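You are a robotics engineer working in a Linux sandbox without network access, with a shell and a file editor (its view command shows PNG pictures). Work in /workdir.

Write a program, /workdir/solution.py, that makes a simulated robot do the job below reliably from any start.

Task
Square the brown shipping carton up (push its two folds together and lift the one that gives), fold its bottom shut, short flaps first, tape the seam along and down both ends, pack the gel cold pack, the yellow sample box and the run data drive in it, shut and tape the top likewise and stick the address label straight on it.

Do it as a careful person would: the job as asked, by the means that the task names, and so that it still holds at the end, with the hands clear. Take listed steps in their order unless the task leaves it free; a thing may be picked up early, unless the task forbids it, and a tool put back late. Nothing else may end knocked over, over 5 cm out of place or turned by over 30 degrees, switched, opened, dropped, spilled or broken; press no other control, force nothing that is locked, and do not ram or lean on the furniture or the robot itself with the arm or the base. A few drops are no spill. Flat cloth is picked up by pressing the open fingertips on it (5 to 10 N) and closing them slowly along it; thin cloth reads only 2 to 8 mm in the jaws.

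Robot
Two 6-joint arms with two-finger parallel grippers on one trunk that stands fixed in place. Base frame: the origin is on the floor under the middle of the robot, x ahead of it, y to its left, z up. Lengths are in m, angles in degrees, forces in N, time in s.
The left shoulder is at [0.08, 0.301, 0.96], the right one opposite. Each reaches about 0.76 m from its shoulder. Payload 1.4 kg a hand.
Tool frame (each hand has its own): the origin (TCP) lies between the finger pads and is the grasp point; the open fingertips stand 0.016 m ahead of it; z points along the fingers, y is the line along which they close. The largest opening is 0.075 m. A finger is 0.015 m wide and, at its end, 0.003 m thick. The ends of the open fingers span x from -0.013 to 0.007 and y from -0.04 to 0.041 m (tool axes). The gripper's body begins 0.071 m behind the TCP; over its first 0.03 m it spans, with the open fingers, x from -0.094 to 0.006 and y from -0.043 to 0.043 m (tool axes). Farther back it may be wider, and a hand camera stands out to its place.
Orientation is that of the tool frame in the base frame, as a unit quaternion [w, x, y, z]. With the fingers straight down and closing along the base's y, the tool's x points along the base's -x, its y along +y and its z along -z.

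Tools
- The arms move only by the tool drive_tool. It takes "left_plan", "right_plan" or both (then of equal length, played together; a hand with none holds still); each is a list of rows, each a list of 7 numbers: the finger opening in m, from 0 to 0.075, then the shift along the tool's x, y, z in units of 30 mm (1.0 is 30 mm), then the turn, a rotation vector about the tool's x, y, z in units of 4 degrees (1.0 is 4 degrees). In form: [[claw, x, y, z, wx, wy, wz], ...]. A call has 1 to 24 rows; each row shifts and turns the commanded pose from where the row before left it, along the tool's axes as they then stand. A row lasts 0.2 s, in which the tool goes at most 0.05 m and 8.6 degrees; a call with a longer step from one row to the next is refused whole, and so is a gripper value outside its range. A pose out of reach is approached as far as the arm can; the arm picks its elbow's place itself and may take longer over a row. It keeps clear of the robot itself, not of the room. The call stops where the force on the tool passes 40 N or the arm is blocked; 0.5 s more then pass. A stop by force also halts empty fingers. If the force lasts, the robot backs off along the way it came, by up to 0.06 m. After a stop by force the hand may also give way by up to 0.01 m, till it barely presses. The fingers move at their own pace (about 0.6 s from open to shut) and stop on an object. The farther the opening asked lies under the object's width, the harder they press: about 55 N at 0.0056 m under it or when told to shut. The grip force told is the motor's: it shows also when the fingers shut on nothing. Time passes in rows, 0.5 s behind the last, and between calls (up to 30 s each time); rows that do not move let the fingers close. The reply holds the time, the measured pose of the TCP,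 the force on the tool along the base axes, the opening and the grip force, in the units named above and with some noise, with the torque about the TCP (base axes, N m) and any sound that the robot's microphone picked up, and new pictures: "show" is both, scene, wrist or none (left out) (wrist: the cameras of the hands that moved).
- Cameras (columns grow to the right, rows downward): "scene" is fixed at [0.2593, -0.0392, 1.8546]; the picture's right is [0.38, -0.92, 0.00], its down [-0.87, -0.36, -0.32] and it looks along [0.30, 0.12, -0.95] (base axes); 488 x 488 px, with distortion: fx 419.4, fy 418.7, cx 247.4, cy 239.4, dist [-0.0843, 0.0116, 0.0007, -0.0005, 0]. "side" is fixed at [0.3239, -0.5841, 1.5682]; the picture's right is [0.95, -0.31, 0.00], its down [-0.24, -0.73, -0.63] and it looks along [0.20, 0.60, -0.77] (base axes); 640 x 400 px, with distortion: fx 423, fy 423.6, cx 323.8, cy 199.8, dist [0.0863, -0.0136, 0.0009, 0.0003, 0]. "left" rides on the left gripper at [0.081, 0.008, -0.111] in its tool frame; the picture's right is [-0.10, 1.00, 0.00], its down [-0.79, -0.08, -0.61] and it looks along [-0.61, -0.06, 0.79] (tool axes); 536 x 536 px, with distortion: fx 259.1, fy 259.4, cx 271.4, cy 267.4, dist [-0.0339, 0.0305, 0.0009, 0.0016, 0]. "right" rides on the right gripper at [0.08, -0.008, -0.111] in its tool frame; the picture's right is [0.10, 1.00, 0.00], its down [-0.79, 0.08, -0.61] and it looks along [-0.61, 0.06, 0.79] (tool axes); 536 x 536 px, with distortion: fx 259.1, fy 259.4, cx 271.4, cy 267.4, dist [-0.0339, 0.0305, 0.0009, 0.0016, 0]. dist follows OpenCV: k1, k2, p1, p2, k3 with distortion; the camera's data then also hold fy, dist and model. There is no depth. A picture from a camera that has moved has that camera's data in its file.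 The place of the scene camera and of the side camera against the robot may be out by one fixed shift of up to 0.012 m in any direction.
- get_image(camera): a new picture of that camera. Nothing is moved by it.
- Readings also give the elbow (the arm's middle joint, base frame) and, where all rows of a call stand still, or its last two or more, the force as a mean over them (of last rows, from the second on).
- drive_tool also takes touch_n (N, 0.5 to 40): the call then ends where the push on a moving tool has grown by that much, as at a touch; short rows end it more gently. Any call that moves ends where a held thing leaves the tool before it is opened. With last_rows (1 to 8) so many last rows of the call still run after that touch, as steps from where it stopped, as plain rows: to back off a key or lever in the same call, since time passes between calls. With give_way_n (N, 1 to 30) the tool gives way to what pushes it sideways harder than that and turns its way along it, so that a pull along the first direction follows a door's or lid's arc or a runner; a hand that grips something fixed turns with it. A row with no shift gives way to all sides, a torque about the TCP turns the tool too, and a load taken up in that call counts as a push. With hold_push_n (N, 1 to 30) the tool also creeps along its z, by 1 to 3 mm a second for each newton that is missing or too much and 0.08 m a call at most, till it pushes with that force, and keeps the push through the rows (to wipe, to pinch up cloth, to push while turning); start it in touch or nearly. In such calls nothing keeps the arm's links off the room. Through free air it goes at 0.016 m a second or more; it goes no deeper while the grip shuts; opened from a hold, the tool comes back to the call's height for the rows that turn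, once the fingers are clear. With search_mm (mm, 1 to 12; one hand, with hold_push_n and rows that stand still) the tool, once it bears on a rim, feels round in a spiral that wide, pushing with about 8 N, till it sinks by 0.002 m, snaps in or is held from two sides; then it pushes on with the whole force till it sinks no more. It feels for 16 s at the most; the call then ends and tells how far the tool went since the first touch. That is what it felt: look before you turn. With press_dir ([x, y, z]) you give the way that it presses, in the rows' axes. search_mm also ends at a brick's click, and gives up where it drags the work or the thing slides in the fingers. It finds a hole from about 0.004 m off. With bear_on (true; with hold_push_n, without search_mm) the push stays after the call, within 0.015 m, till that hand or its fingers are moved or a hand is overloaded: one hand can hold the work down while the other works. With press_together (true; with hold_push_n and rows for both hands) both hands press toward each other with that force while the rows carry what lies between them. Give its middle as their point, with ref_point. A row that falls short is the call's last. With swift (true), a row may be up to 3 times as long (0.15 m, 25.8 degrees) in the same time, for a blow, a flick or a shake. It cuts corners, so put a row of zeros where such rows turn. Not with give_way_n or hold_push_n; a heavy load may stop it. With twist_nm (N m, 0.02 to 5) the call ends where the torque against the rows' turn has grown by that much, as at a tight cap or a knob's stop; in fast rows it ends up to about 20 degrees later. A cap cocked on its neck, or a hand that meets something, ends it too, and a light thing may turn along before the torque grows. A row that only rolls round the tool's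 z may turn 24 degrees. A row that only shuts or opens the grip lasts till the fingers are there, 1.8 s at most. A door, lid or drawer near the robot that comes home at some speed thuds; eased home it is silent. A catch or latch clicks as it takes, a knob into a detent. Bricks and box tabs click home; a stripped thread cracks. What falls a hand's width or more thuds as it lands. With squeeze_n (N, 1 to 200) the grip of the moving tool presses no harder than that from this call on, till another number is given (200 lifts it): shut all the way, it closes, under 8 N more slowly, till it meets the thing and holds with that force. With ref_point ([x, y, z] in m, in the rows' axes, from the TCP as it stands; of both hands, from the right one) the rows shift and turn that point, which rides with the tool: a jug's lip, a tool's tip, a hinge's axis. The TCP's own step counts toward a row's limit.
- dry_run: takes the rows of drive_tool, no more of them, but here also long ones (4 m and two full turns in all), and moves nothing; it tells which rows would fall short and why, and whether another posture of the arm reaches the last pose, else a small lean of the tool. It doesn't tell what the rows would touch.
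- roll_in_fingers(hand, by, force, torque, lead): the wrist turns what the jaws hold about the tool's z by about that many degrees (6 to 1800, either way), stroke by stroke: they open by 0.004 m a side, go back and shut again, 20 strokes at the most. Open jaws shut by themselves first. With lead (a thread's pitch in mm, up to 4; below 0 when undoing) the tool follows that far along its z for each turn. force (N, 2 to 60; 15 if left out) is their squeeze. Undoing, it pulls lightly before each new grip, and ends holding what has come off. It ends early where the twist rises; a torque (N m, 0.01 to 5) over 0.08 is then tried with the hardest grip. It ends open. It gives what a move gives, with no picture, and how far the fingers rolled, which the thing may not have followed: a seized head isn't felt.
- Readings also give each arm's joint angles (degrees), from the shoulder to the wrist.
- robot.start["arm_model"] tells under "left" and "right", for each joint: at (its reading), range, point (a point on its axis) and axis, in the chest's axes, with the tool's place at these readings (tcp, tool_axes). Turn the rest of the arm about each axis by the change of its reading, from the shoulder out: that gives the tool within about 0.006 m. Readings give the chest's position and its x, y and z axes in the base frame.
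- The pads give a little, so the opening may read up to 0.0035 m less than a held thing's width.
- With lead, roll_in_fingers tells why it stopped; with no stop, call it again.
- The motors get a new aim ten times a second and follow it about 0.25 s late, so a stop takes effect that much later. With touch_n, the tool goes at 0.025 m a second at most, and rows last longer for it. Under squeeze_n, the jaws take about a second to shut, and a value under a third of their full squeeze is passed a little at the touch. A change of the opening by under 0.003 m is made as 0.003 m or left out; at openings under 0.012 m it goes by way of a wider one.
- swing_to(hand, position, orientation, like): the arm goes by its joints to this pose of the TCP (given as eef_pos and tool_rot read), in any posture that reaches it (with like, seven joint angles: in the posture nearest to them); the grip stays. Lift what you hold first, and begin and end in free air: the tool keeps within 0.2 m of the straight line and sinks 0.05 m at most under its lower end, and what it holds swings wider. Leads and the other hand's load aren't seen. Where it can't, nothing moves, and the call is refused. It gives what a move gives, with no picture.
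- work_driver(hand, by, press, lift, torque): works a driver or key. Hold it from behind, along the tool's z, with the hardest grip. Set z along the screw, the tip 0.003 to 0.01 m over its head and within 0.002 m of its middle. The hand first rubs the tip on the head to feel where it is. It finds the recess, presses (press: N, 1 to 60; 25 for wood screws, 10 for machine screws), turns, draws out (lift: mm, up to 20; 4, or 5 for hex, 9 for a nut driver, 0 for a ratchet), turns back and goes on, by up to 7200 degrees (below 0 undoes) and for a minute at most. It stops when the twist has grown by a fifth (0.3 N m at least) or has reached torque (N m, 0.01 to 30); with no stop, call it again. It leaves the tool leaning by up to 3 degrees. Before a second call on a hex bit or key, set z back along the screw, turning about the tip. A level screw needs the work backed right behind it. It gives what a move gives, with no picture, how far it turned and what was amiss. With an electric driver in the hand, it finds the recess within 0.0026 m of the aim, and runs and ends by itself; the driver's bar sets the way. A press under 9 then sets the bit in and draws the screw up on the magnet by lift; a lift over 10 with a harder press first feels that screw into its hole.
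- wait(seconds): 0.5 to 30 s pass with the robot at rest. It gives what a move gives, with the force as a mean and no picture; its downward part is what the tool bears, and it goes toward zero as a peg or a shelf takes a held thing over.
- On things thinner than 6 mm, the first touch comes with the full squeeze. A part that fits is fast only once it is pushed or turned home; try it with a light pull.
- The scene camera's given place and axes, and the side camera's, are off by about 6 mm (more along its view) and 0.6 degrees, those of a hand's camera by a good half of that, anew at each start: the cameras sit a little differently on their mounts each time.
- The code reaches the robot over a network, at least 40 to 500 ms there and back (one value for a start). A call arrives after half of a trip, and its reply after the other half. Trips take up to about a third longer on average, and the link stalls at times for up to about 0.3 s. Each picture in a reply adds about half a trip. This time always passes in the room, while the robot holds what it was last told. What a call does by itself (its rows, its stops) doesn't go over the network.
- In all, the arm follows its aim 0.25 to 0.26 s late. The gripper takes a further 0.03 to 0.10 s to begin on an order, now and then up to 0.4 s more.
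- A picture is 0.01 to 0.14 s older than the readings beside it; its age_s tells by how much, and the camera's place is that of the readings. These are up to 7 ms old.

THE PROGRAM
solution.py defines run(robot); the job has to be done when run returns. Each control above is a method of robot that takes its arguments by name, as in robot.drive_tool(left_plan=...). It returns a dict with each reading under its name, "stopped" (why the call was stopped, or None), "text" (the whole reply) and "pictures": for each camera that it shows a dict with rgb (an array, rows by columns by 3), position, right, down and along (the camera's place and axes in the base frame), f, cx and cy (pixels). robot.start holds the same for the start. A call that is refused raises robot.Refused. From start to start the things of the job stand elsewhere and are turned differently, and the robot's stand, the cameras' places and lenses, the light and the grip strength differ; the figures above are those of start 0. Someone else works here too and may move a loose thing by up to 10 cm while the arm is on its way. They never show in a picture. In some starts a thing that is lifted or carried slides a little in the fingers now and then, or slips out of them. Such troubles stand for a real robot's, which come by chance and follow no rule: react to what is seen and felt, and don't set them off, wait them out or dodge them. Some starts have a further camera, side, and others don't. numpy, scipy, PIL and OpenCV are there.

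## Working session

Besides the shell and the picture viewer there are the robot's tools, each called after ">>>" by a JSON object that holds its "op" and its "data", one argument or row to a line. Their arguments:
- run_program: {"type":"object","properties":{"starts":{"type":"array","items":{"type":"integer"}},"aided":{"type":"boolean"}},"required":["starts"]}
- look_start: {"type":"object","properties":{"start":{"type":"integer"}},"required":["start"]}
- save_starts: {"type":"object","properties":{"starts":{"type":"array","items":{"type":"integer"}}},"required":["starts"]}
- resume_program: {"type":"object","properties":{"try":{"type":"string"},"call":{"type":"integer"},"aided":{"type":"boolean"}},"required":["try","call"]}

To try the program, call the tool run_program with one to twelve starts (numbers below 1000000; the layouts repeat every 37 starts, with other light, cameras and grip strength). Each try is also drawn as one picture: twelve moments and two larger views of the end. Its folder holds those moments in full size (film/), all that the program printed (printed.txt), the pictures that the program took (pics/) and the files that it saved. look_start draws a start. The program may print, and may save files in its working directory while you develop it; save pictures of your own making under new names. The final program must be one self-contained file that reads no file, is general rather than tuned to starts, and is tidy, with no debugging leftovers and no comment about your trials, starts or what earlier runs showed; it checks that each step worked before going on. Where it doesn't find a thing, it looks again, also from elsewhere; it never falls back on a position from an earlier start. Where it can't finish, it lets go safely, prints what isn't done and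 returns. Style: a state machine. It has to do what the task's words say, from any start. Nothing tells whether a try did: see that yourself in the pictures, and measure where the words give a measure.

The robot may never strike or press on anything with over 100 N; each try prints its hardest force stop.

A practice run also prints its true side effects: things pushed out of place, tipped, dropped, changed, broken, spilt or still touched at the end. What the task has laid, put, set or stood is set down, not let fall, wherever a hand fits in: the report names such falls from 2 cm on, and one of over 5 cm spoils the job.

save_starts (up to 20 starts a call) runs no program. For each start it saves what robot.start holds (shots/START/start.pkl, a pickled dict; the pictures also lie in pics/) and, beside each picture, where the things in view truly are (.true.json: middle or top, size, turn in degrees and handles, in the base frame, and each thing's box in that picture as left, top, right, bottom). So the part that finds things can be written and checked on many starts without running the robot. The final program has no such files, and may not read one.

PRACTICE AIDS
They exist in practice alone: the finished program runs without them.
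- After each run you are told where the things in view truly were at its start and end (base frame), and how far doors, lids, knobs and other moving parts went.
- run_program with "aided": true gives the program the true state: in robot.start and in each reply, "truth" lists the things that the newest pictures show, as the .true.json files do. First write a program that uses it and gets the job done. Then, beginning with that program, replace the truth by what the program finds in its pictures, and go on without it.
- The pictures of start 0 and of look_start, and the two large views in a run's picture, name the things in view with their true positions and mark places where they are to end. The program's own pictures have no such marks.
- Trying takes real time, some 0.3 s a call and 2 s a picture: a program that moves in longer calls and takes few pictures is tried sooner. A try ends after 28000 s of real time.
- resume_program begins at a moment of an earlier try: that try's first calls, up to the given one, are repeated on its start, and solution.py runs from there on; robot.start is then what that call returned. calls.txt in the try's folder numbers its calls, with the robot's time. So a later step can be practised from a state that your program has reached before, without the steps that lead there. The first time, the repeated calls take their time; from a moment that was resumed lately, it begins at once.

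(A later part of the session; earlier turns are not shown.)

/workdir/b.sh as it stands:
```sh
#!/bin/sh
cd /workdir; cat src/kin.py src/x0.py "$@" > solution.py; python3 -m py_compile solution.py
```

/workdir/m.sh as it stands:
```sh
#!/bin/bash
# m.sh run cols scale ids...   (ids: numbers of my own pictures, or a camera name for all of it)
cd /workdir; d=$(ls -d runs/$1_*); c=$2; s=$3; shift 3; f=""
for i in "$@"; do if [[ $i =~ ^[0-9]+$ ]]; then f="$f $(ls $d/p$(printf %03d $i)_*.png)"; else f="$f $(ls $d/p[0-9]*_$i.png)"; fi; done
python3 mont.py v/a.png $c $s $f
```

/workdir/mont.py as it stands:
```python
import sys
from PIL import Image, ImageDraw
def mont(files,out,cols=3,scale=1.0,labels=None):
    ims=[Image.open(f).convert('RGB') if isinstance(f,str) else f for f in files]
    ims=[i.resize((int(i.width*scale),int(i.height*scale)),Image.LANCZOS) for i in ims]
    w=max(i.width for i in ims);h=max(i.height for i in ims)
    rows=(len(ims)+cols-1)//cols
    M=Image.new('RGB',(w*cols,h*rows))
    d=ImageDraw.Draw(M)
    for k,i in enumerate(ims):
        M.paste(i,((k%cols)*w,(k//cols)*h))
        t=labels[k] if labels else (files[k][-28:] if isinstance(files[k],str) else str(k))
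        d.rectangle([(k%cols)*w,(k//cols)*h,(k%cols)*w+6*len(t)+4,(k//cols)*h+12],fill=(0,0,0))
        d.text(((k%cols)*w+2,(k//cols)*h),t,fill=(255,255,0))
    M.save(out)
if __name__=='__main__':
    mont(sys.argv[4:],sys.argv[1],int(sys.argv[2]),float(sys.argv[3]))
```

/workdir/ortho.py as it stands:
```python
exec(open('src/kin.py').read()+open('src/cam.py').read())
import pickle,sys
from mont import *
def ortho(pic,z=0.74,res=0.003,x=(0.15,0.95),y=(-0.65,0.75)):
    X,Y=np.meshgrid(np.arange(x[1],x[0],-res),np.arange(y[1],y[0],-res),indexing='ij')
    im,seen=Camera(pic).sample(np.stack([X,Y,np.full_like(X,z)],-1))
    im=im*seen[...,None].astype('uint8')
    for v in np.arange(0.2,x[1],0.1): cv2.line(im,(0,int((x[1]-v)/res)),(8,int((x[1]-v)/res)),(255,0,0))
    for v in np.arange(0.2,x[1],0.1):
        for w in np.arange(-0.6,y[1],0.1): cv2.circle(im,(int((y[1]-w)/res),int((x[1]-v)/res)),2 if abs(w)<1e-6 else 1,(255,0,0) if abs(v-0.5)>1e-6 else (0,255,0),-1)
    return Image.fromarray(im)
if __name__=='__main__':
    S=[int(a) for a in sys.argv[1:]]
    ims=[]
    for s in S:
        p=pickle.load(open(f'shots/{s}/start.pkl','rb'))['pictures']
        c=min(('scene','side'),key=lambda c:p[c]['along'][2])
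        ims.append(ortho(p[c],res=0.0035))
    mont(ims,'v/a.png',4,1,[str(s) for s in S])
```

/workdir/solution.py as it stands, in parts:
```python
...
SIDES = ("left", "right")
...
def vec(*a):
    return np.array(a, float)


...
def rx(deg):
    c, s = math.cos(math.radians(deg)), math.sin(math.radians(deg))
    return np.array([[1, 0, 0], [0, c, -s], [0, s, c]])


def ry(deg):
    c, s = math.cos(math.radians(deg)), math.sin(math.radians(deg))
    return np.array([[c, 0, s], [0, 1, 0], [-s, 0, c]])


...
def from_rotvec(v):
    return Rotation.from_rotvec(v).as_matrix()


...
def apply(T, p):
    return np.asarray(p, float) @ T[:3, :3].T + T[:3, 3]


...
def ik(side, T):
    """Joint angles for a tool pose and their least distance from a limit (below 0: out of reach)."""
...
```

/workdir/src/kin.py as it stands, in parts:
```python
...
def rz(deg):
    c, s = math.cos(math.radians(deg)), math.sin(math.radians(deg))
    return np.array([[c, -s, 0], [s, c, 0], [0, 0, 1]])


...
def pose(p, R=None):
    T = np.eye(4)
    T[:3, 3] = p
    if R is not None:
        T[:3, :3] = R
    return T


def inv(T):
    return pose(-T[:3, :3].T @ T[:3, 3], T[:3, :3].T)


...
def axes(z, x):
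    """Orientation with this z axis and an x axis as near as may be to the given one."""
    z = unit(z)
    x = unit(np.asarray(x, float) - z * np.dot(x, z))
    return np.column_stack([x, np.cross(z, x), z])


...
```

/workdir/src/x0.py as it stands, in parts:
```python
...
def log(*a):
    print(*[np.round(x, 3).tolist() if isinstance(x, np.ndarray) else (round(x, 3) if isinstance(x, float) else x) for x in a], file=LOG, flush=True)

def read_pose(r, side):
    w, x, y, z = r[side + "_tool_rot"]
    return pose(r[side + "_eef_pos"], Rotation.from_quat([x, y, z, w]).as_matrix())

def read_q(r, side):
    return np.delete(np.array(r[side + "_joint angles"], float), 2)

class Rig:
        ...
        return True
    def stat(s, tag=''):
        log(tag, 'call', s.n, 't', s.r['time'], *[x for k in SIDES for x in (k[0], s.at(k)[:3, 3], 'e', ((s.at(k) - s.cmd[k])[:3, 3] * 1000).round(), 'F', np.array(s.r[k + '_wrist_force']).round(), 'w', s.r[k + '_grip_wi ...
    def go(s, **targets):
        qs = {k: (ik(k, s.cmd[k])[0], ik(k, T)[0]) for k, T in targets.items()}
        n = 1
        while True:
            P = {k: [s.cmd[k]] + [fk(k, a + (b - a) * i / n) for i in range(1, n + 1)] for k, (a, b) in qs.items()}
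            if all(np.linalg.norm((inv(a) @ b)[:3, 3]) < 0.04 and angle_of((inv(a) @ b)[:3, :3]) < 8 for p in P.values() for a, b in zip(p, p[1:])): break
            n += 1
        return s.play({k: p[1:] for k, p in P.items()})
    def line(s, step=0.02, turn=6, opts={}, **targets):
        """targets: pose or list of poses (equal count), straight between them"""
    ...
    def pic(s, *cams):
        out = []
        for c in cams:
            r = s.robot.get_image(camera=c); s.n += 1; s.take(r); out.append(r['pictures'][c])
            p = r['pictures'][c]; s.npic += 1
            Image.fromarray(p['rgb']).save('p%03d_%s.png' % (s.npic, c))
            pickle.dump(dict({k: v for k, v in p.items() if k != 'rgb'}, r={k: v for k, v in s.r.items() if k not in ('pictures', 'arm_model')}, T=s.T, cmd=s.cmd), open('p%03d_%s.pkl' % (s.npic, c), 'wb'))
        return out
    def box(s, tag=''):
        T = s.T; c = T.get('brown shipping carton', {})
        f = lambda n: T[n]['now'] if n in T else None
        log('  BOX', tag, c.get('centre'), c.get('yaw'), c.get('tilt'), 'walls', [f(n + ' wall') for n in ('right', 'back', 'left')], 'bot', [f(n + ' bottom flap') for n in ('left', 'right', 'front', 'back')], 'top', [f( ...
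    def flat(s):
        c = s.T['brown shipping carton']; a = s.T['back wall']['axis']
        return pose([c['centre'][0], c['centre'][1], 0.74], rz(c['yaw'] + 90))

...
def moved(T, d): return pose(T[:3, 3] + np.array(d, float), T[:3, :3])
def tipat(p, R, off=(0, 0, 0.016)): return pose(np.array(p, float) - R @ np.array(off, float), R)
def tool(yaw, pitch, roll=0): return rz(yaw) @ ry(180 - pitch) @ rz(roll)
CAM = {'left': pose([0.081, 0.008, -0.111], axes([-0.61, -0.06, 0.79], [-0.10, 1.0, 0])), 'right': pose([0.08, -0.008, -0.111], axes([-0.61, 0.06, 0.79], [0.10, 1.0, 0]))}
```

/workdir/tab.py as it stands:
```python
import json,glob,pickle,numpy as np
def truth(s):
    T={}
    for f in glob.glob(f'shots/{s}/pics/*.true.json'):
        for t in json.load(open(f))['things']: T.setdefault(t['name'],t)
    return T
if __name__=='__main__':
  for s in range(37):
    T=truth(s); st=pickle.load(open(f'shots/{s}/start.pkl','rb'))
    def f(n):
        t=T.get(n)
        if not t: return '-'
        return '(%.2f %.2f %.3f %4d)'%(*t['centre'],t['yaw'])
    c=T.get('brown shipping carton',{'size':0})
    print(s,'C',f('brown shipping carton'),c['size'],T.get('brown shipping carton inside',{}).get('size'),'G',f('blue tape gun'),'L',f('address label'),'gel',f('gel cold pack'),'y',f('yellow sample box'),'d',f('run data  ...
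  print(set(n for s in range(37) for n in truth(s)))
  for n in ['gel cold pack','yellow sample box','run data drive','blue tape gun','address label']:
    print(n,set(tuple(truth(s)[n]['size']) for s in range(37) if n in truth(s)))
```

```bash
cd /workdir; d=$(ls -d runs/* | tail -1); echo $d; cut -c1-200 $d/log.txt | sed 's/ w 0.075//g; s/\.0,/,/g; s/\.0\]/]/g; s/ bot .*//'; ./m.sh ${d:5:3} 3 0.8 2 3 6 8 10 14
```

```text
runs/006_start3
[[1, 0.017, 0, 0.489], [-0.017, 1, 0, 0.168], [0, 0, 1, 0.74], [0, 0, 0, 1]]
  BOX  [0.489, 0.168, 0.742] -91.0 0 walls [None, 178, 2]
press call 3 t 7.0 l [0.495, 0.224, 0.768] e [5, 2, 19] F [-2, 1, 5] r [0.483, -0.079, 0.911] e [-2, 2, 5] F [0, 0, 0]
drag call 4 t 9.4 l [0.499, 0.29, 0.766] e [7, -12, 17] F [-3, -2, 4] r [0.483, -0.079, 0.911] e [-2, 2, 5] F [0, -0, 1]
  BOX  [0.494, 0.205, 0.742] -89.0 0 walls [None, 178, 2]
low call 7 t 13.7 l [0.493, 0.346, 0.799] e [1, -3, 3] F [-4, -2, 0] r [0.502, -0.095, 0.805] e [3, 3, 9] F [2, 1, 1]
down call 8 t 16.1 l [0.496, 0.348, 0.76] e [4, -2, 7] F [-1, -0, 1] r [0.502, -0.095, 0.769] e [3, 3, 12] F [-2, 1, 2]
  BOX  [0.494, 0.205, 0.742] -89.0 0 walls [None, 178, 2]
close call 12 t 19.9 l [0.496, 0.344, 0.759] e [5, 7, 6] F [3, 4, 2] r [0.501, -0.09, 0.766] e [2, 0, 9] F [-3, -1, 1]
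  BOX  [0.495, 0.207, 0.742] -90.0 0 walls [None, 178, 2]
close call 13 t 21.3 l [0.497, 0.343, 0.759] e [5, 7, 6] F [2, 4, 3] r [0.501, -0.088, 0.763] e [2, -7, 6] F [-3, -2, 2]
  BOX  [0.496, 0.209, 0.743] -90.0 1 walls [None, 178, 2]
8 call 14 t 22.7 l [0.498, 0.343, 0.758] e [6, 7, 6] F [3, 3, 2] r [0.498, -0.088, 0.766] e [-1, -9, -5] F [-1, -2, -1]
  BOX  [0.497, 0.209, 0.742] -90.0 0 walls [None, 178, 2]
15 call 15 t 24.3 l [0.498, 0.343, 0.758] e [6, 7, 6] F [2, 3, 2] r [0.496, -0.08, 0.777] e [-3, -5, -12] F [0, -0, -1]
  BOX  [0.495, 0.208, 0.742] -91.0 0 walls [None, 178, 2]
  BOX  [0.495, 0.208, 0.742] -91.0 0 walls [None, 178, 2]
22 call 18 t 27.2 l [0.498, 0.343, 0.758] e [6, 7, 6] F [2, 3, 2] r [0.497, -0.073, 0.795] e [-2, -5, -11] F [1, 1, -1]
  BOX  [0.495, 0.208, 0.742] -91.0 0 walls [None, 178, 2]
!! margin right 0.997 [26, 57, 56, 70, 94, 117]
30 call 19 t 28.9 l [0.498, 0.343, 0.758] e [6, 7, 6] F [2, 3, 4] r [0.498, -0.063, 0.815] e [-1, -5, -9] F [-2, -2, -2]
  BOX  [0.495, 0.208, 0.742] -91.0 0 walls [None, 178, 2]
  BOX  [0.495, 0.208, 0.742] -91.0 0 walls [None, 178, 2]
!! margin right -0.793 [28, 59, 47, 76, 94, 119]
40 call 22 t 32.1 l [0.498, 0.343, 0.758] e [6, 7, 6] F [2, 3, 3] r [0.502, -0.046, 0.848] e [4, -5, 4] F [-5, -3, -0]
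  BOX  [0.495, 0.208, 0.742] -91.0 0 walls [None, 178, 2]
!! margin right -2.924 [30, 64, 32, 86, 94, 121]
  >> ['right hand out of reach, approached as far as the arm can: row 1 (row 1: joint 6 at its end (1 is at the shoulder); short by 0.008 m and 1.0 degrees)']
50 call 23 t 33.1 l [0.498, 0.343, 0.758] e [6, 7, 6] F [2, 3, 3] r [0.502, -0.046, 0.848] e [0, 0, 0] F [-4, -2, -1]
  BOX  [0.495, 0.208, 0.742] -91.0 0 walls [None, 178, 2]
!! margin right -14.414 [32, 72, 14, 97, 94, 123]
  >> ['right hand out of reach, approached as far as the arm can: row 3 (row 3: joint 6 at its end (1 is at the shoulder); short by 0.007 m and 1.0 degrees)']
60 call 24 t 34.5 l [0.498, 0.343, 0.758] e [6, 7, 6] F [2, 3, 2] r [0.502, -0.039, 0.854] e [0, 0, 0] F [-4, -3, -1]
  BOX  [0.495, 0.208, 0.742] -91.0 0 walls [None, 178, 2]
  BOX  [0.495, 0.208, 0.742] -91.0 0 walls [None, 178, 2]
!! margin right -41.388 [36, 71, 14, 98, 94, 127]
  >> ['right hand out of reach, approached as far as the arm can: row 2 (row 2: joint 6 at its end (1 is at the shoulder); short by 0.006 m and 1.0 degrees)']
75 call 27 t 37.1 l [0.498, 0.343, 0.758] e [6, 7, 6] F [2, 3, 3] r [0.502, -0.034, 0.858] e [0, 0, 0] F [0, -0, 0]
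  BOX  [0.495, 0.208, 0.742] -91.0 0 walls [None, 178, 2]
!! margin right -68.471 [40, 71, 14, 98, 94, 131]
  >> ['right hand out of reach, approached as far as the arm can: row 3 (row 3: joint 4, 6 at its end (1 is at the shoulder); short by 0.008 m and 1.0 degrees)']
90 call 28 t 38.5 l [0.498, 0.343, 0.758] e [6, 7, 6] F [2, 3, 2] r [0.503, -0.025, 0.862] e [0, 0, 0] F [-4, -3, -1]
  BOX  [0.495, 0.208, 0.742] -91.0 0 walls [None, 178, 2]
  BOX  [0.495, 0.208, 0.742] -91.0 0 walls [None, 178, 2]
!! margin right -93.929 [43, 72, 14, 97, 94, 134]
  >> ['right hand out of reach, approached as far as the arm can: row 2 (row 2: joint 4, 6 at its end (1 is at the shoulder); short by 0.006 m and 1.0 degrees)']
105 call 31 t 41.0 l [0.498, 0.343, 0.758] e [6, 7, 6] F [2, 2, 3] r [0.503, -0.021, 0.863] e [0, 0, 0] F [-3, -2, -0]
  BOX  [0.495, 0.208, 0.742] -91.0 0 walls [None, 178, 2]
!! margin right -109.282 [45, 74, 14, 96, 93, 136]
  >> ['right hand out of reach, approached as far as the arm can: row 2 (row 2: joint 4, 6 at its end (1 is at the shoulder); short by 0.008 m and 1.0 degrees)']
115 call 32 t 42.2 l [0.498, 0.343, 0.758] e [6, 7, 6] F [2, 3, 4] r [0.502, -0.018, 0.864] e [0, 0, 0] F [-2, -2, -1]
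  BOX  [0.495, 0.208, 0.742] -91.0 0 walls [None, 178, 2]
  BOX  [0.495, 0.208, 0.742] -91.0 0 walls [None, 178, 2]
  BOX  [0.495, 0.208, 0.742] -91.0 0 walls [None, 178, 2]
  BOX  [0.495, 0.208, 0.742] -91.0 0 walls [None, 178, 2]
```

View /workdir/v/a.png

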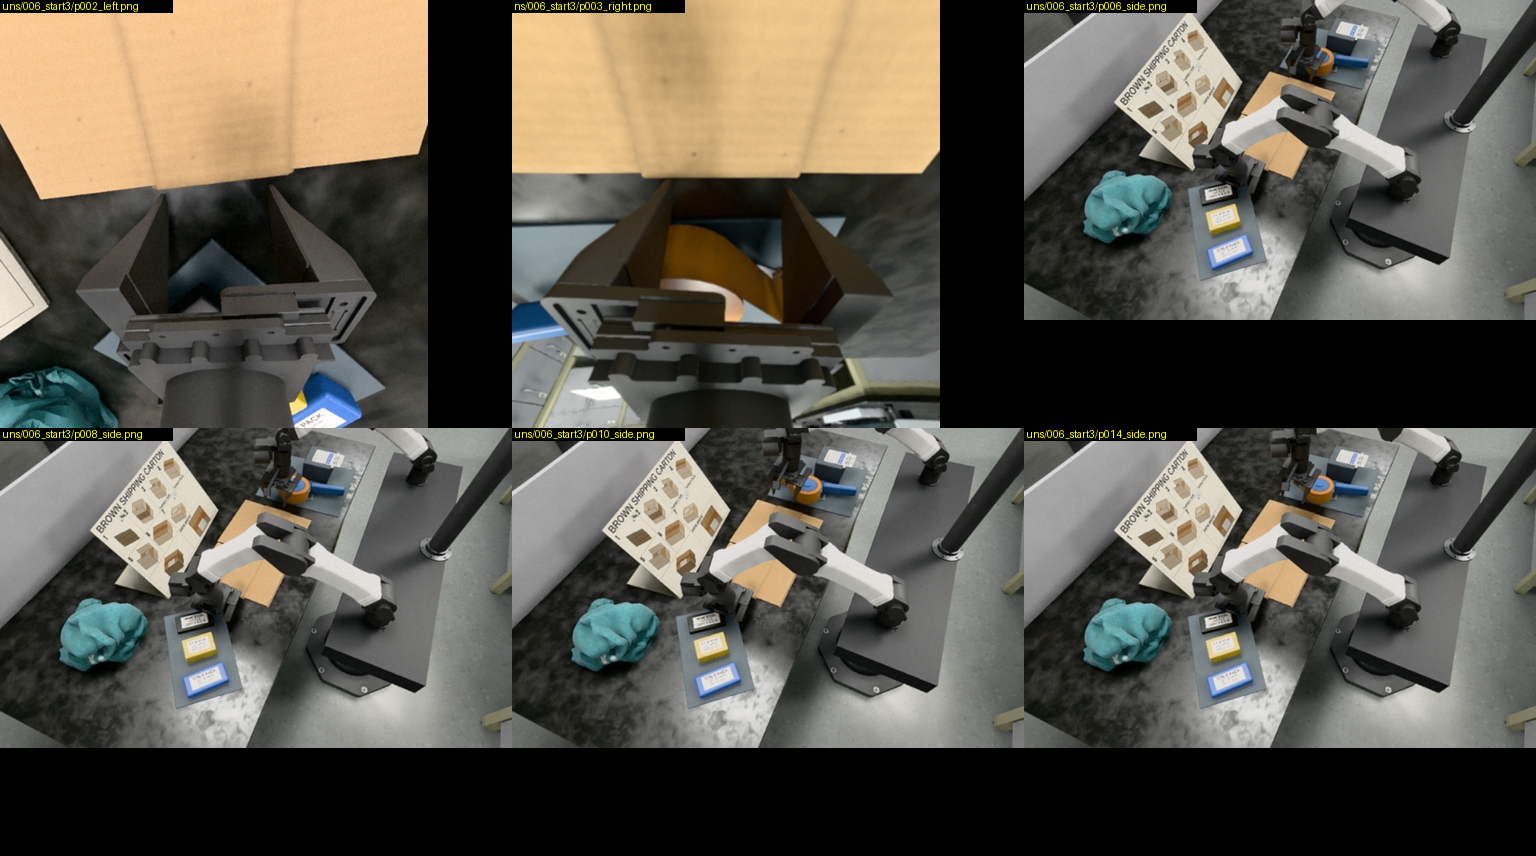

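```bash
cd /workdir; cat > mock.py <<'E'
"""perfect-tracking stand-in: only to check reach and syntax before a real try"""
import sys,os,pickle,glob,json,importlib.util,numpy as np
from tab import truth
from scipy.spatial.transform import Rotation as Ro
arg=sys.argv[1]
if arg.isdigit():
    st=pickle.load(open(f'shots/{arg}/start.pkl','rb')); st['truth']=list(truth(int(arg)).values())
else:
    d=pickle.load(open(arg,'rb')); st=dict(d['r']); st['truth']=list(d['T'].values()); st['pictures']=pickle.load(open('shots/0/start.pkl','rb'))['pictures']
src=open('solution.py').read()
os.makedirs('/tmp/mk',exist_ok=True); os.chdir('/tmp/mk')
S={'__name__':'s'}; exec(compile(src,'solution.py','exec'),S)
class R:
    class Refused(Exception): pass
    start=st
    def __init__(s): s.T={k:S['read_pose'](st,k) for k in ('left','right')}; s.t=0; s.w={'left':.075,'right':.075}
    def rep(s):
        r=dict(st); r['text']=''; r['time']=round(s.t,1); r['stopped']=None
        for k,T in s.T.items():
            x,y,z,w=Ro.from_matrix(T[:3,:3]).as_quat(); r[k+'_eef_pos']=list(T[:3,3]); r[k+'_tool_rot']=[w,x,y,z]
            r[k+'_joint angles']=list(np.insert(S['ik'](k,T)[0],2,0)); r[k+'_grip_width']=s.w[k]
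        return r
    def drive_tool(s,**kw):
        for k in s.T:
            for row in kw.get(k+'_plan',[]):
                assert np.linalg.norm(row[1:4])*.03<=.05 and (np.linalg.norm(row[4:])*4<=8.6), row
                s.T[k]=s.T[k]@S['pose'](np.array(row[1:4])*.03,Ro.from_rotvec(np.radians(np.array(row[4:])*4)).as_matrix()); s.w[k]=row[0]
        s.t+=.7+.2*len(kw.get('left_plan') or kw.get('right_plan'))
        return s.rep()
    def get_image(s,camera): return s.rep()
    def wait(s,seconds): return s.rep()
S['run'](R())
L=open('log.txt').read().split('\n')
print('\n'.join(l for l in L if '!!' in l or len(sys.argv)>2) or 'ok')
E
cat > l.sh <<'E'
#!/bin/bash
cd /workdir; d=$(ls -d runs/${1}* | tail -1); echo $d; sed 's/ w 0.075//g; s/\.0,/,/g; s/\.0\]/]/g; s/, / /g; s/-0 /0 /g; s/None/-/g; s/ 0\./ ./g; s/\[0\./[./g' $d/log.txt | cut -c1-250
E
chmod +x l.sh
python3 - <<'E'
s=open('src/x0.py').read()
s=s.replace("def stat(s, tag=''):","def stat(s, tag='', sides=SIDES, dq=False):").replace("for k in SIDES for x in (k[0]","for k in sides for x in (k[0]")
s=s.replace("s.r[k + '_grip_width'])])","s.r[k + '_grip_width'], *(['dq', (read_q(s.r, k) - ik(k, s.cmd[k])[0]).round(1)] if dq else []))])")
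s=s.replace("log(tag, 'call', s.n, 't', s.r['time'],","log(tag, '#%d' % s.n,")
open('src/x0.py','w').write(s)
E
cat > src/e1.py <<'E'

def run(robot):
    g = Rig(robot); F = g.flat(); g.box()
    RL = lambda t: F[:3, :3] @ rx(-t) @ ry(180 - 15)
    RR = lambda t: F[:3, :3] @ rx(t) @ ry(180 - 15)
    L = lambda y, z, t=0: tipat(apply(F, [0, y, z]), RL(t))
    Rr = lambda y, z, t=25: tipat(apply(F, [0, y, z]), RR(t), (0, -0.0375, 0.016))
    g.claw['left'] = 0.0
    g.go(left=L(0.0, 0.10), right=Rr(-0.28, 0.15))
    g.line(left=L(0.0, 0.03)); g.line(left=L(0.0, -0.02), step=0.01); g.stat('press', ['left'], 1)
    g.line(left=L(0.08, -0.02), step=0.01); g.stat('drag', ['left'], 1)
    g.line(left=L(0.08, 0.06)); g.pic('scene'); g.box(); F = g.flat()
    g.line(left=L(0.145, 0.04), right=Rr(-0.31, 0.05)); g.stat('low')
    g.line(left=L(0.145, -0.012), right=Rr(-0.31, -0.010), step=0.006); g.stat('down', dq=1)
    g.pic('left', 'right'); g.box()
    for k in (1, 2, 3):
        g.line(left=L(0.125 - 0.012 * k, -0.012), right=Rr(-0.29 + 0.012 * k, -0.006), step=0.004); g.stat('close', dq=1); g.box()
    g.pic('right')
    for a in (8, 15, 22, 30, 40, 50, 60, 75, 90, 105, 120):
        sq = np.interp(a, [0, 22, 50], [0.036, 0.03, 0.012])
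        y = -0.12 - 0.17 * math.cos(math.radians(a)) + sq; z = 0.17 * math.sin(math.radians(a)) - 0.006 - min(a, 40) / 40 * 0.015
        g.line(right=Rr(y, max(z, 0)), left=L(0.125 - sq, -0.012, max(0, a - 60)), step=0.006); g.stat(a); g.box()
        if a in (30, 60, 90, 120): g.pic('scene', 'right'); g.box()
    g.line(right=moved(g.cmd['right'], -0.12 * F[:3, 1]), step=0.01); g.box()
    g.line(right=moved(g.cmd['right'], vec(0, -0.08, 0.05)), step=0.01); g.pic('scene', 'side'); g.box()
    robot.wait(seconds=10); g.n += 1; g.pic('scene'); g.box()
E
./b.sh src/e1.py; python3 mock.py 32
```

```text
ok
```

>>> {"op": "run_program", "data": {
  "starts": [32],
  "aided": true
}}

```text
start 32: the program ran to its end; ended at 58 s after 39 calls; force stops 0; side effects: parcel right is still touched; parcel left is still touched; parcel dna is still touched; picture: runs/007_start32/film.png
truly, at the start (base frame, m): brown shipping carton middle [0.423, 0.151, 0.742], turned -87.0 degrees; gel cold pack middle [0.347, 0.422, 0.757], turned -63.0 degrees; brown shipping carton inside top [0.379, 0.148, 0.828], turned -87.0 degrees; yellow sample box middle [0.433, 0.454, 0.765], turned -67.0 degrees; run data drive middle [0.519, 0.486, 0.754], turned -70.0 degrees; address label middle [0.284, -0.37, 0.821], turned -97.0 degrees; brown shipping carton back bottom flap middle [0.339, -0.024, 0.752], turned to 0.0 degrees (shut 90.0, open 0.0); brown shipping carton front bottom flap middle [0.329, 0.146, 0.742], turned to 0.0 degrees (shut 90.0, open 0.0); brown shipping carton left bottom flap middle [0.331, 0.181, 0.749], turned to 0.0 degrees (shut 90.0, open 0.0); brown shipping carton back wall middle [0.433, -0.019, 0.752], turned to 178.0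 degrees (shut 90.0, open 0.0); brown shipping carton right wall middle [0.435, -0.054, 0.745], turned to 2.0 degrees (shut 90.0, open 0.0); brown shipping carton left wall middle [0.421, 0.186, 0.749], turned to 2.0 degrees (shut 90.0, open 0.0); blue tape gun middle [0.346, -0.223, 0.774], turned 3.0 degrees; brown shipping carton back top flap middle [0.526, -0.013, 0.752], turned to 0.0 degrees (shut 90.0, open 0.0); brown shipping carton right top flap middle [0.525, -0.049, 0.745], turned to -0.0 degrees (shut 90.0, open 0.0); brown shipping carton front top flap middle [0.517, 0.156, 0.742], turned to 0.0 degrees (shut 90.0, open 0.0)
truly, at the end (base frame, m): brown shipping carton middle [0.439, 0.217, 0.769], turned -86.0 degrees; gel cold pack middle [0.347, 0.44, 0.757], turned -67.0 degrees; brown shipping carton inside top [0.393, 0.234, 0.854], turned -86.0 degrees; yellow sample box middle [0.446, 0.461, 0.765], turned -69.0 degrees; run data drive middle [0.523, 0.494, 0.754], turned -74.0 degrees; address label middle [0.284, -0.37, 0.821], turned -97.0 degrees; brown shipping carton right wall middle [0.454, 0.019, 0.82], turned to 2.1 degrees (shut 90.0, open 0.0); brown shipping carton left wall middle [0.436, 0.253, 0.768], turned to 2.1 degrees (shut 90.0, open 0.0); brown shipping carton back wall middle [0.451, 0.055, 0.818], turned to 177.9 degrees (shut 90.0, open 0.0); brown shipping carton right top flap middle [0.544, 0.026, 0.82], turned to -0.0 degrees (shut 90.0, open 0.0); brown shipping carton right bottom flap middle [0.365, 0.012, 0.82], turned to -0.0 degrees (shut 90.0, open 0.0); outgoing goods board middle [0.435, 0.468, 0.742], turned -73.0 degrees; brown shipping carton left top flap middle [0.526, 0.26, 0.768], turned to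 0.0 degrees (shut 90.0, open 0.0); brown shipping carton left bottom flap middle [0.347, 0.246, 0.768], turned to 0.2 degrees (shut 90.0, open 0.0); brown shipping carton back top flap middle [0.545, 0.062, 0.818], turned to 0.0 degrees (shut 90.0, open 0.0); brown shipping carton back bottom flap middle [0.358, 0.048, 0.818], turned to 0.0 degrees (shut 90.0, open 0.0)
truly, parts that move: brown shipping carton back bottom flap turns from 90 (shut) to 0 (open) degrees: 0 at the start, 0 to 0 on the way, 0 at the end; brown shipping carton front bottom flap turns from 90 (shut) to 0 (open) degrees: 0 at the start, 0 to 0.1 on the way, 0.1 at the end; brown shipping carton left bottom flap turns from 90 (shut) to 0 (open) degrees: 0 at the start, 0 to 0.3 on the way, 0.2 at the end; brown shipping carton back wall turns from 90 (shut) to 0 (open) degrees: 178 at the start, 177.9 to 178 on the way, 177.9 at the end; brown shipping carton right wall turns from 90 (shut) to 0 (open) degrees: 2 at the start, 2 to 2.1 on the way, 2.1 at the end; brown shipping carton left wall turns from 90 (shut) to 0 (open) degrees: 2 at the start, 2 to 2.1 on the way, 2.1 at the end; brown shipping carton back top flap turns from 90 (shut) to 0 (open) degrees: 0 at the start, 0 to 0 on the way, 0 at the end; brown shipping carton right top flap turns from 90 (shut) to 0 (open) degrees: -0 at the start, -0 to -0 on the way, -0 at the end
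```

```bash
cd /workdir; ./l.sh | sed 's/ bot .*//'; ./m.sh 007 3 0.8 3 4 5 7 11 13
```

```text
runs/007_start32
  BOX  [.423 .151 .742] -87.0 0 walls [2 178 2]
press #3 l [.421 .149 .767] e [2 -2 32] F [-5 3 18] w .0 dq [0 -4.6 -1 5 -0.3 -0.3]
drag #4 l [.436 .186 .765] e [21 -45 30] F [-1 -6 15] w .0 dq [1.7 -3.1 -2.3 -0.5 -9.1 2.6]
  BOX  [.432 .208 .742] -86.0 0 walls [2 178 2]
low #7 l [.415 .35 .796] e [-3 -2 0] F [-2 -1 1] w .0 r [.45 -0.076 .826] e [3 -2 6] F [-2 -1 1]
down #8 l [.424 .353 .756] e [7 1 13] F [0 0 10] w .0 dq [.2 -1.8 -0.8 1.4 .4 .3] r [.452 -0.074 .774] e [5 1 15] F [-1 -2 4] dq [-0.2 -1.9 -0.4 1.2 0 .2]
  BOX  [.432 .208 .742] -86.0 0 walls [2 178 2]
close #11 l [.426 .347 .757] e [6 26 14] F [-1 5 8] w .0 dq [-1.5 -1.6 -1.2 1.6 5.1 -1.8] r [.452 -0.066 .773] e [7 -24 9] F [-1 -6 6] dq [-1.8 -2.3 .5 2.8 3.5 -1.2]
  BOX  [.432 .208 .742] -86.0 0 walls [2 178 2]
close #12 l [.426 .342 .758] e [6 33 14] F [-2 5 8] w .0 dq [-1.8 -1.7 -1 1.5 6.8 -2.3] r [.452 -0.059 .772] e [8 -28 8] F [-2 -7 8] dq [-2 -2.5 .7 3.2 4.4 -1.4]
  BOX  [.432 .208 .742] -86.0 0 walls [2 178 2]
close #13 l [.428 .334 .758] e [6 37 14] F [0 8 8] w .0 dq [-2.1 -1.7 -0.8 1.2 7.6 -2.6] r [.452 -0.05 .772] e [9 -32 8] F [-3 -9 9] dq [-2.1 -2.4 .4 4.1 5.2 -1.6]
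  BOX  [.432 .208 .742] -86.0 0 walls [2 178 2]
8 #15 l [.428 .334 .758] e [6 35 14] F [-1 6 10] w .0 r [.446 -0.033 .775] e [3 -14 -9] F [-1 -3 -1]
  BOX  [.428 .217 .742] -86.0 0 walls [2 178 2]
15 #16 l [.428 .334 .758] e [6 34 14] F [-1 6 10] w .0 r [.444 -0.033 .785] e [0 -16 -17] F [-1 -3 -3]
  BOX  [.426 .216 .744] -86.0 1 walls [2 178 2]
22 #17 l [.428 .334 .758] e [6 32 14] F [-2 5 8] w .0 r [.443 -0.032 .801] e [0 -20 -18] F [0 -3 -1]
  BOX  [.426 .216 .749] -87.0 4 walls [2 178 2]
30 #18 l [.428 .335 .758] e [7 27 14] F [0 4 10] w .0 r [.443 -0.03 .819] e [0 -23 -19] F [3 -2 -2]
  BOX  [.426 .217 .754] -87.0 6 walls [2 178 2]
  BOX  [.426 .217 .754] -87.0 6 walls [2 178 2]
40 #21 l [.428 .336 .757] e [7 22 14] F [-2 3 11] w .0 r [.443 -0.026 .836] e [1 -30 -22] F [0 -6 -1]
  BOX  [.426 .217 .76] -87.0 9 walls [2 178 2]
50 #22 l [.427 .337 .757] e [7 17 14] F [-2 1 11] w .0 r [.443 -0.021 .855] e [2 -39 -24] F [0 -8 -0]
  BOX  [.426 .218 .766] -86.0 12 walls [2 178 2]
60 #23 l [.427 .337 .757] e [7 17 14] F [-1 2 10] w .0 r [.448 -0.011 .884] e [8 -54 -12] F [-2 -11 2]
  BOX  [.428 .22 .775] -86.0 16 walls [2 178 2]
  BOX  [.428 .22 .775] -86.0 16 walls [2 178 2]
75 #26 l [.425 .344 .755] e [6 20 12] F [-2 5 6] w .0 r [.454 .004 .903] e [17 -80 -10] F [-2 -17 4]
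  BOX  [.43 .226 .782] -85.0 19 walls [2 178 2]
90 #27 l [.424 .349 .75] e [5 21 9] F [-4 5 6] w .0 r [.465 .017 .915] e [32 -110 -4] F [-2 -22 5]
  BOX  [.433 .23 .787] -83.0 21 walls [2 178 2]
  BOX  [.433 .23 .787] -83.0 21 walls [2 178 2]
!! margin right -10.147 [47 71 14 68 83 48]
  >> ["right hand out of reach approached as far as the arm can: row 7 (row 7: the arm can't take that pose from this posture; short by .004 m and .0 degrees)"]
105 #30 l [.424 .36 .747] e [0 0 0] F [-7 8 10] w .0 r [.481 .036 .916] e [0 0 0] F [4 -19 7]
  BOX  [.439 .241 .787] -81.0 21 walls [2 178 2]
!! margin right -31.69 [50 73 14 65 84 51]
  >> ["right hand out of reach approached as far as the arm can: row 4 (row 4: the arm can't take that pose from this posture; short by .007 m and 1.0 degrees)"]
120 #31 l [.425 .366 .746] e [0 0 0] F [-8 8 14] w .0 r [.481 .043 .92] e [0 0 0] F [7 -19 10]
  BOX  [.439 .247 .789] -81.0 22 walls [2 178 2]
  BOX  [.439 .247 .789] -81.0 22 walls [2 178 2]
  BOX  [.435 .237 .765] -84.0 10 walls [2 178 2.1]
  BOX  [.439 .218 .769] -86.0 13 walls [2.1 177.9 2.1]
  BOX  [.439 .217 .769] -86.0 13 walls [2.1 177.9 2.1]
```

View /workdir/v/a.png

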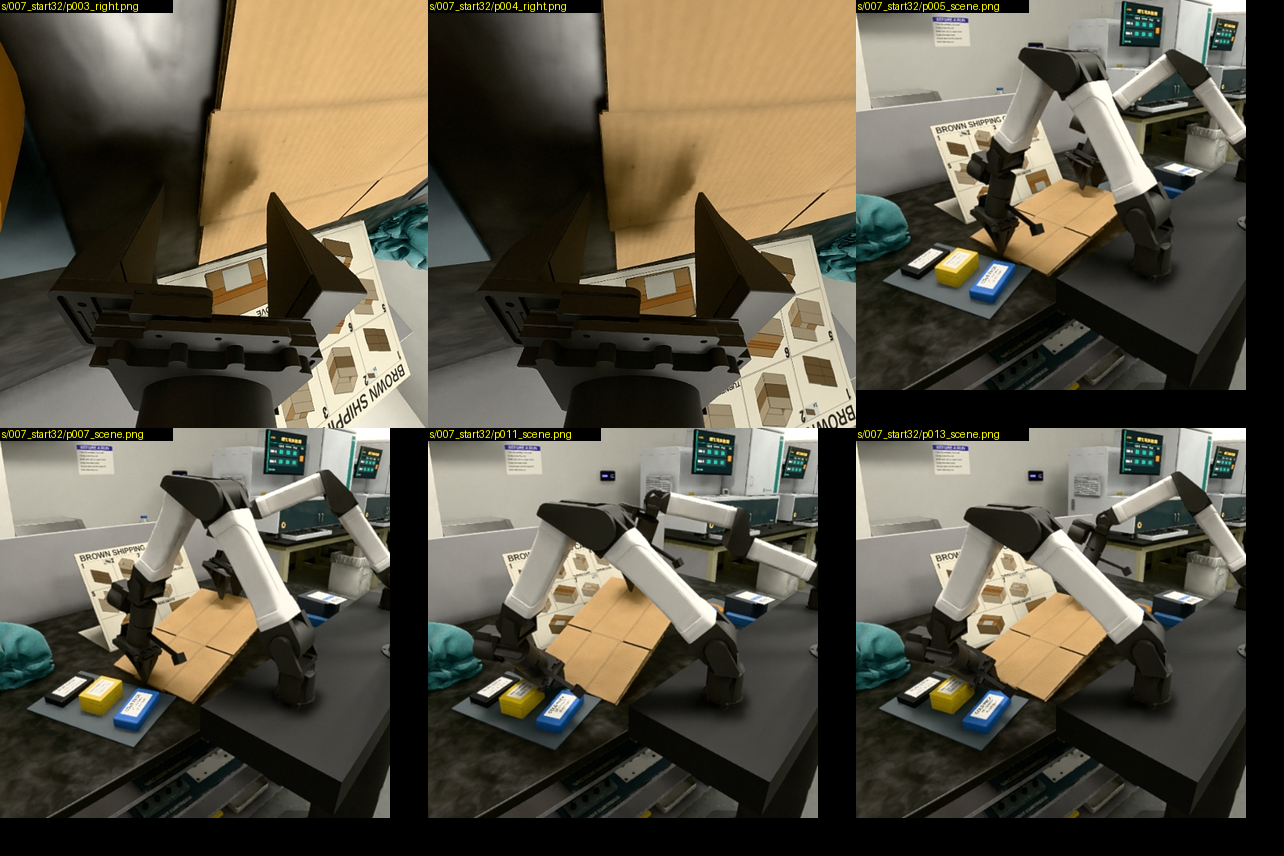

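```bash
cd /workdir
cat > src/e1.py <<'E'

def run(robot):
    g = Rig(robot); F = g.flat(); g.box()
    def look(eye, tg, ab):
        C = axes(apply(F, tg) - apply(F, eye), vec(0, 0, 1)) @ rz(-90)
        if C[2, 1] < 0: C = C @ rz(180)
        T = pose(apply(F, eye), C @ rx(-ab)) @ inv(CAM['left']); log(T[:3, 3], T[:3, 2])
        return T
    g.go(left=pose((0.42, 0.25, 0.95), tool(-20, 30)))
    for eye, tg, ab in [((-0.11, 0.145, 0.035), (-0.05, 0.12, 0.004), 25), ((-0.075, 0.17, 0.035), (-0.05, 0.12, 0.004), 35), ((-0.09, 0.125, 0.045), (-0.05, 0.12, 0.004), 38)]:
        T = look(eye, tg, ab)
        g.go(left=moved(T, (0, 0, 0.06))); g.line(left=T); g.stat(); g.pic('left')
    g.line(left=moved(g.cmd['left'], (0, 0, 0.08)))
    g.go(right=pose((0.4, -0.1, 0.9), tool(0, 15)))
E
./b.sh src/e1.py; python3 mock.py 3 v | cut -c1-150
```

```text
  BOX  [0.489, 0.168, 0.742] -91.0 0 walls [None, 178.0, 2.0] bot [0.0, -0.0, 0.0, 0.0] top [None, None, 0.0, 0.0]
  >> ['']
[0.508, 0.26, 0.77] [0.719, -0.315, -0.62]
  >> ['']
  >> ['']
 #3 l [0.508, 0.26, 0.77] e [-0.0, 0.0, -0.0] F [-1.0, -0.0, 0.0] w 0.075 r [0.271, 0.018, 0.962] e [0.0, 0.0, 0.0] F [0.0, -0.0, -0.0] w 0.075
[0.476, 0.215, 0.786] [0.366, -0.767, -0.527]
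  >> ['']
  >> ['']
 #6 l [0.476, 0.215, 0.786] e [-0.0, 0.0, -0.0] F [-1.0, -0.0, 0.0] w 0.075 r [0.271, 0.018, 0.962] e [0.0, 0.0, 0.0] F [0.0, -0.0, -0.0] w 0.075
[0.536, 0.275, 0.763] [0.696, -0.1, -0.711]
  >> ['']
  >> ['']
 #9 l [0.536, 0.275, 0.763] e [0.0, 0.0, -0.0] F [-1.0, -0.0, 0.0] w 0.075 r [0.271, 0.018, 0.962] e [0.0, 0.0, 0.0] F [0.0, -0.0, -0.0] w 0.075
  >> ['']
  >> ['']
```

```bash
cd /workdir; sed -i "s/(-0.09, 0.125, 0.045), (-0.05, 0.12, 0.004), 38/(-0.10, 0.125, 0.045), (-0.05, 0.12, 0.004), 40/; s/g.box()/g.claw['left'] = 0/" src/e1.py; sed -i "s/r\['text'\]=''/r['text']='time'/" mock.py; ./b.sh src/e1.py; python3 mock.py 3
```

```text
ok
```

>>> {"op": "run_program", "data": {
  "starts": [3],
  "aided": true
}}

```text
start 3: the program ran to its end; ended at 20 s after 12 calls; force stops 0; side effects: none; picture: runs/008_start3/film.png
truly, at the start (base frame, m): brown shipping carton middle [0.489, 0.168, 0.742], turned -91.0 degrees; gel cold pack middle [0.426, 0.609, 0.757], turned -134.0 degrees; brown shipping carton inside top [0.444, 0.168, 0.828], turned -91.0 degrees; yellow sample box middle [0.485, 0.538, 0.765], turned -137.0 degrees; run data drive middle [0.544, 0.467, 0.754], turned -141.0 degrees; address label middle [0.391, -0.358, 0.821], turned -88.0 degrees; brown shipping carton back bottom flap middle [0.392, -0.001, 0.752], turned to 0.0 degrees (shut 90.0, open 0.0); brown shipping carton right bottom flap middle [0.396, -0.036, 0.745], turned to -0.0 degrees (shut 90.0, open 0.0); brown shipping carton front bottom flap middle [0.395, 0.169, 0.742], turned to 0.0 degrees (shut 90.0, open 0.0); brown shipping carton back wall middle [0.486, -0.002, 0.752], turned to 178.0 degrees (shut 90.0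, open 0.0); brown shipping carton left bottom flap middle [0.399, 0.204, 0.749], turned to 0.0 degrees (shut 90.0, open 0.0); blue tape gun middle [0.43, -0.203, 0.774], turned 12.0 degrees; brown shipping carton left wall middle [0.489, 0.203, 0.749], turned to 2.0 degrees (shut 90.0, open 0.0); brown shipping carton back top flap middle [0.58, -0.004, 0.752], turned to 0.0 degrees (shut 90.0, open 0.0); outgoing goods board middle [0.485, 0.538, 0.742], turned -140.0 degrees; brown shipping carton front top flap middle [0.583, 0.166, 0.742], turned to 0.0 degrees (shut 90.0, open 0.0)
truly, at the end (base frame, m): brown shipping carton middle [0.489, 0.168, 0.742], turned -91.0 degrees; gel cold pack middle [0.426, 0.609, 0.757], turned -134.0 degrees; brown shipping carton inside top [0.444, 0.168, 0.828], turned -91.0 degrees; yellow sample box middle [0.485, 0.538, 0.765], turned -137.0 degrees; run data drive middle [0.544, 0.467, 0.754], turned -141.0 degrees; address label middle [0.391, -0.358, 0.821], turned -88.0 degrees; brown shipping carton left wall middle [0.489, 0.203, 0.749], turned to 2.0 degrees (shut 90.0, open 0.0); brown shipping carton left top flap middle [0.579, 0.201, 0.749], turned to 0.0 degrees (shut 90.0, open 0.0); brown shipping carton front top flap middle [0.582, 0.166, 0.742], turned to 0.0 degrees (shut 90.0, open 0.0); blue tape gun middle [0.43, -0.203, 0.774], turned 12.0 degrees; brown shipping carton back bottom flap middle [0.392, -0.001, 0.752], turned to 0.0 degrees (shut 90.0, open 0.0); brown shipping carton left bottom flap middle [0.399, 0.204, 0.749], turned to 0.0 degrees (shut 90.0, open 0.0); brown shipping carton back wall middle [0.486, -0.002, 0.752], turned to 178.0 degrees (shut 90.0, open 0.0); brown shipping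 carton front bottom flap middle [0.395, 0.169, 0.742], turned to 0.0 degrees (shut 90.0, open 0.0); packing tool board middle [0.443, -0.281, 0.742], turned -88.0 degrees; brown shipping carton back top flap middle [0.58, -0.004, 0.752], turned to 0.0 degrees (shut 90.0, open 0.0)
truly, parts that move: brown shipping carton back bottom flap turns from 90 (shut) to 0 (open) degrees: 0 at the start, 0 to 0 on the way, 0 at the end; brown shipping carton right bottom flap turns from 90 (shut) to 0 (open) degrees: -0 at the start, -0 to -0 on the way, -0 at the end; brown shipping carton front bottom flap turns from 90 (shut) to 0 (open) degrees: 0 at the start, 0 to 0 on the way, 0 at the end; brown shipping carton back wall turns from 90 (shut) to 0 (open) degrees: 178 at the start, 178 to 178 on the way, 178 at the end; brown shipping carton left bottom flap turns from 90 (shut) to 0 (open) degrees: 0 at the start, 0 to 0 on the way, 0 at the end; brown shipping carton left wall turns from 90 (shut) to 0 (open) degrees: 2 at the start, 2 to 2 on the way, 2 at the end; brown shipping carton back top flap turns from 90 (shut) to 0 (open) degrees: 0 at the start, 0 to 0 on the way, 0 at the end; brown shipping carton front top flap turns from 90 (shut) to 0 (open) degrees: 0 at the start, 0 to 0 on the way, 0 at the end
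```

```bash
cd /workdir; ./m.sh 008 3 1 1 2 3
```

```text
(no output)
```

View /workdir/v/a.png

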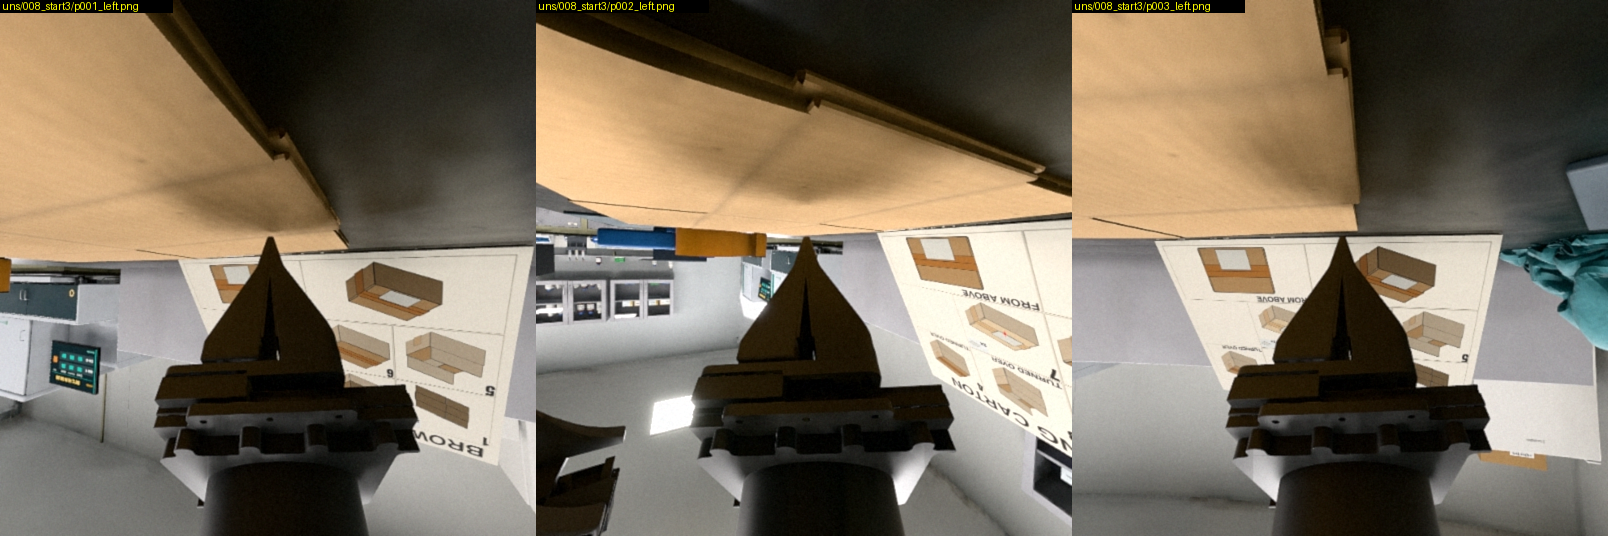

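```bash
cd /workdir; python3 -c "
from mont import *
import numpy as np
d='runs/008_start3/'
f=lambda i:Image.fromarray((255*(np.array(i.convert('RGB'))/255)**0.55).astype('uint8')).rotate(180).resize((520,520),Image.BICUBIC)
mont([f(Image.open(d+'p001_left.png').crop((245,110,315,180))),f(Image.open(d+'p002_left.png').crop((240,55,310,125))),f(Image.open(d+'p003_left.png').crop((230,20,300,90)))],'v/a.png',3)"
```

```text
(no output)
```

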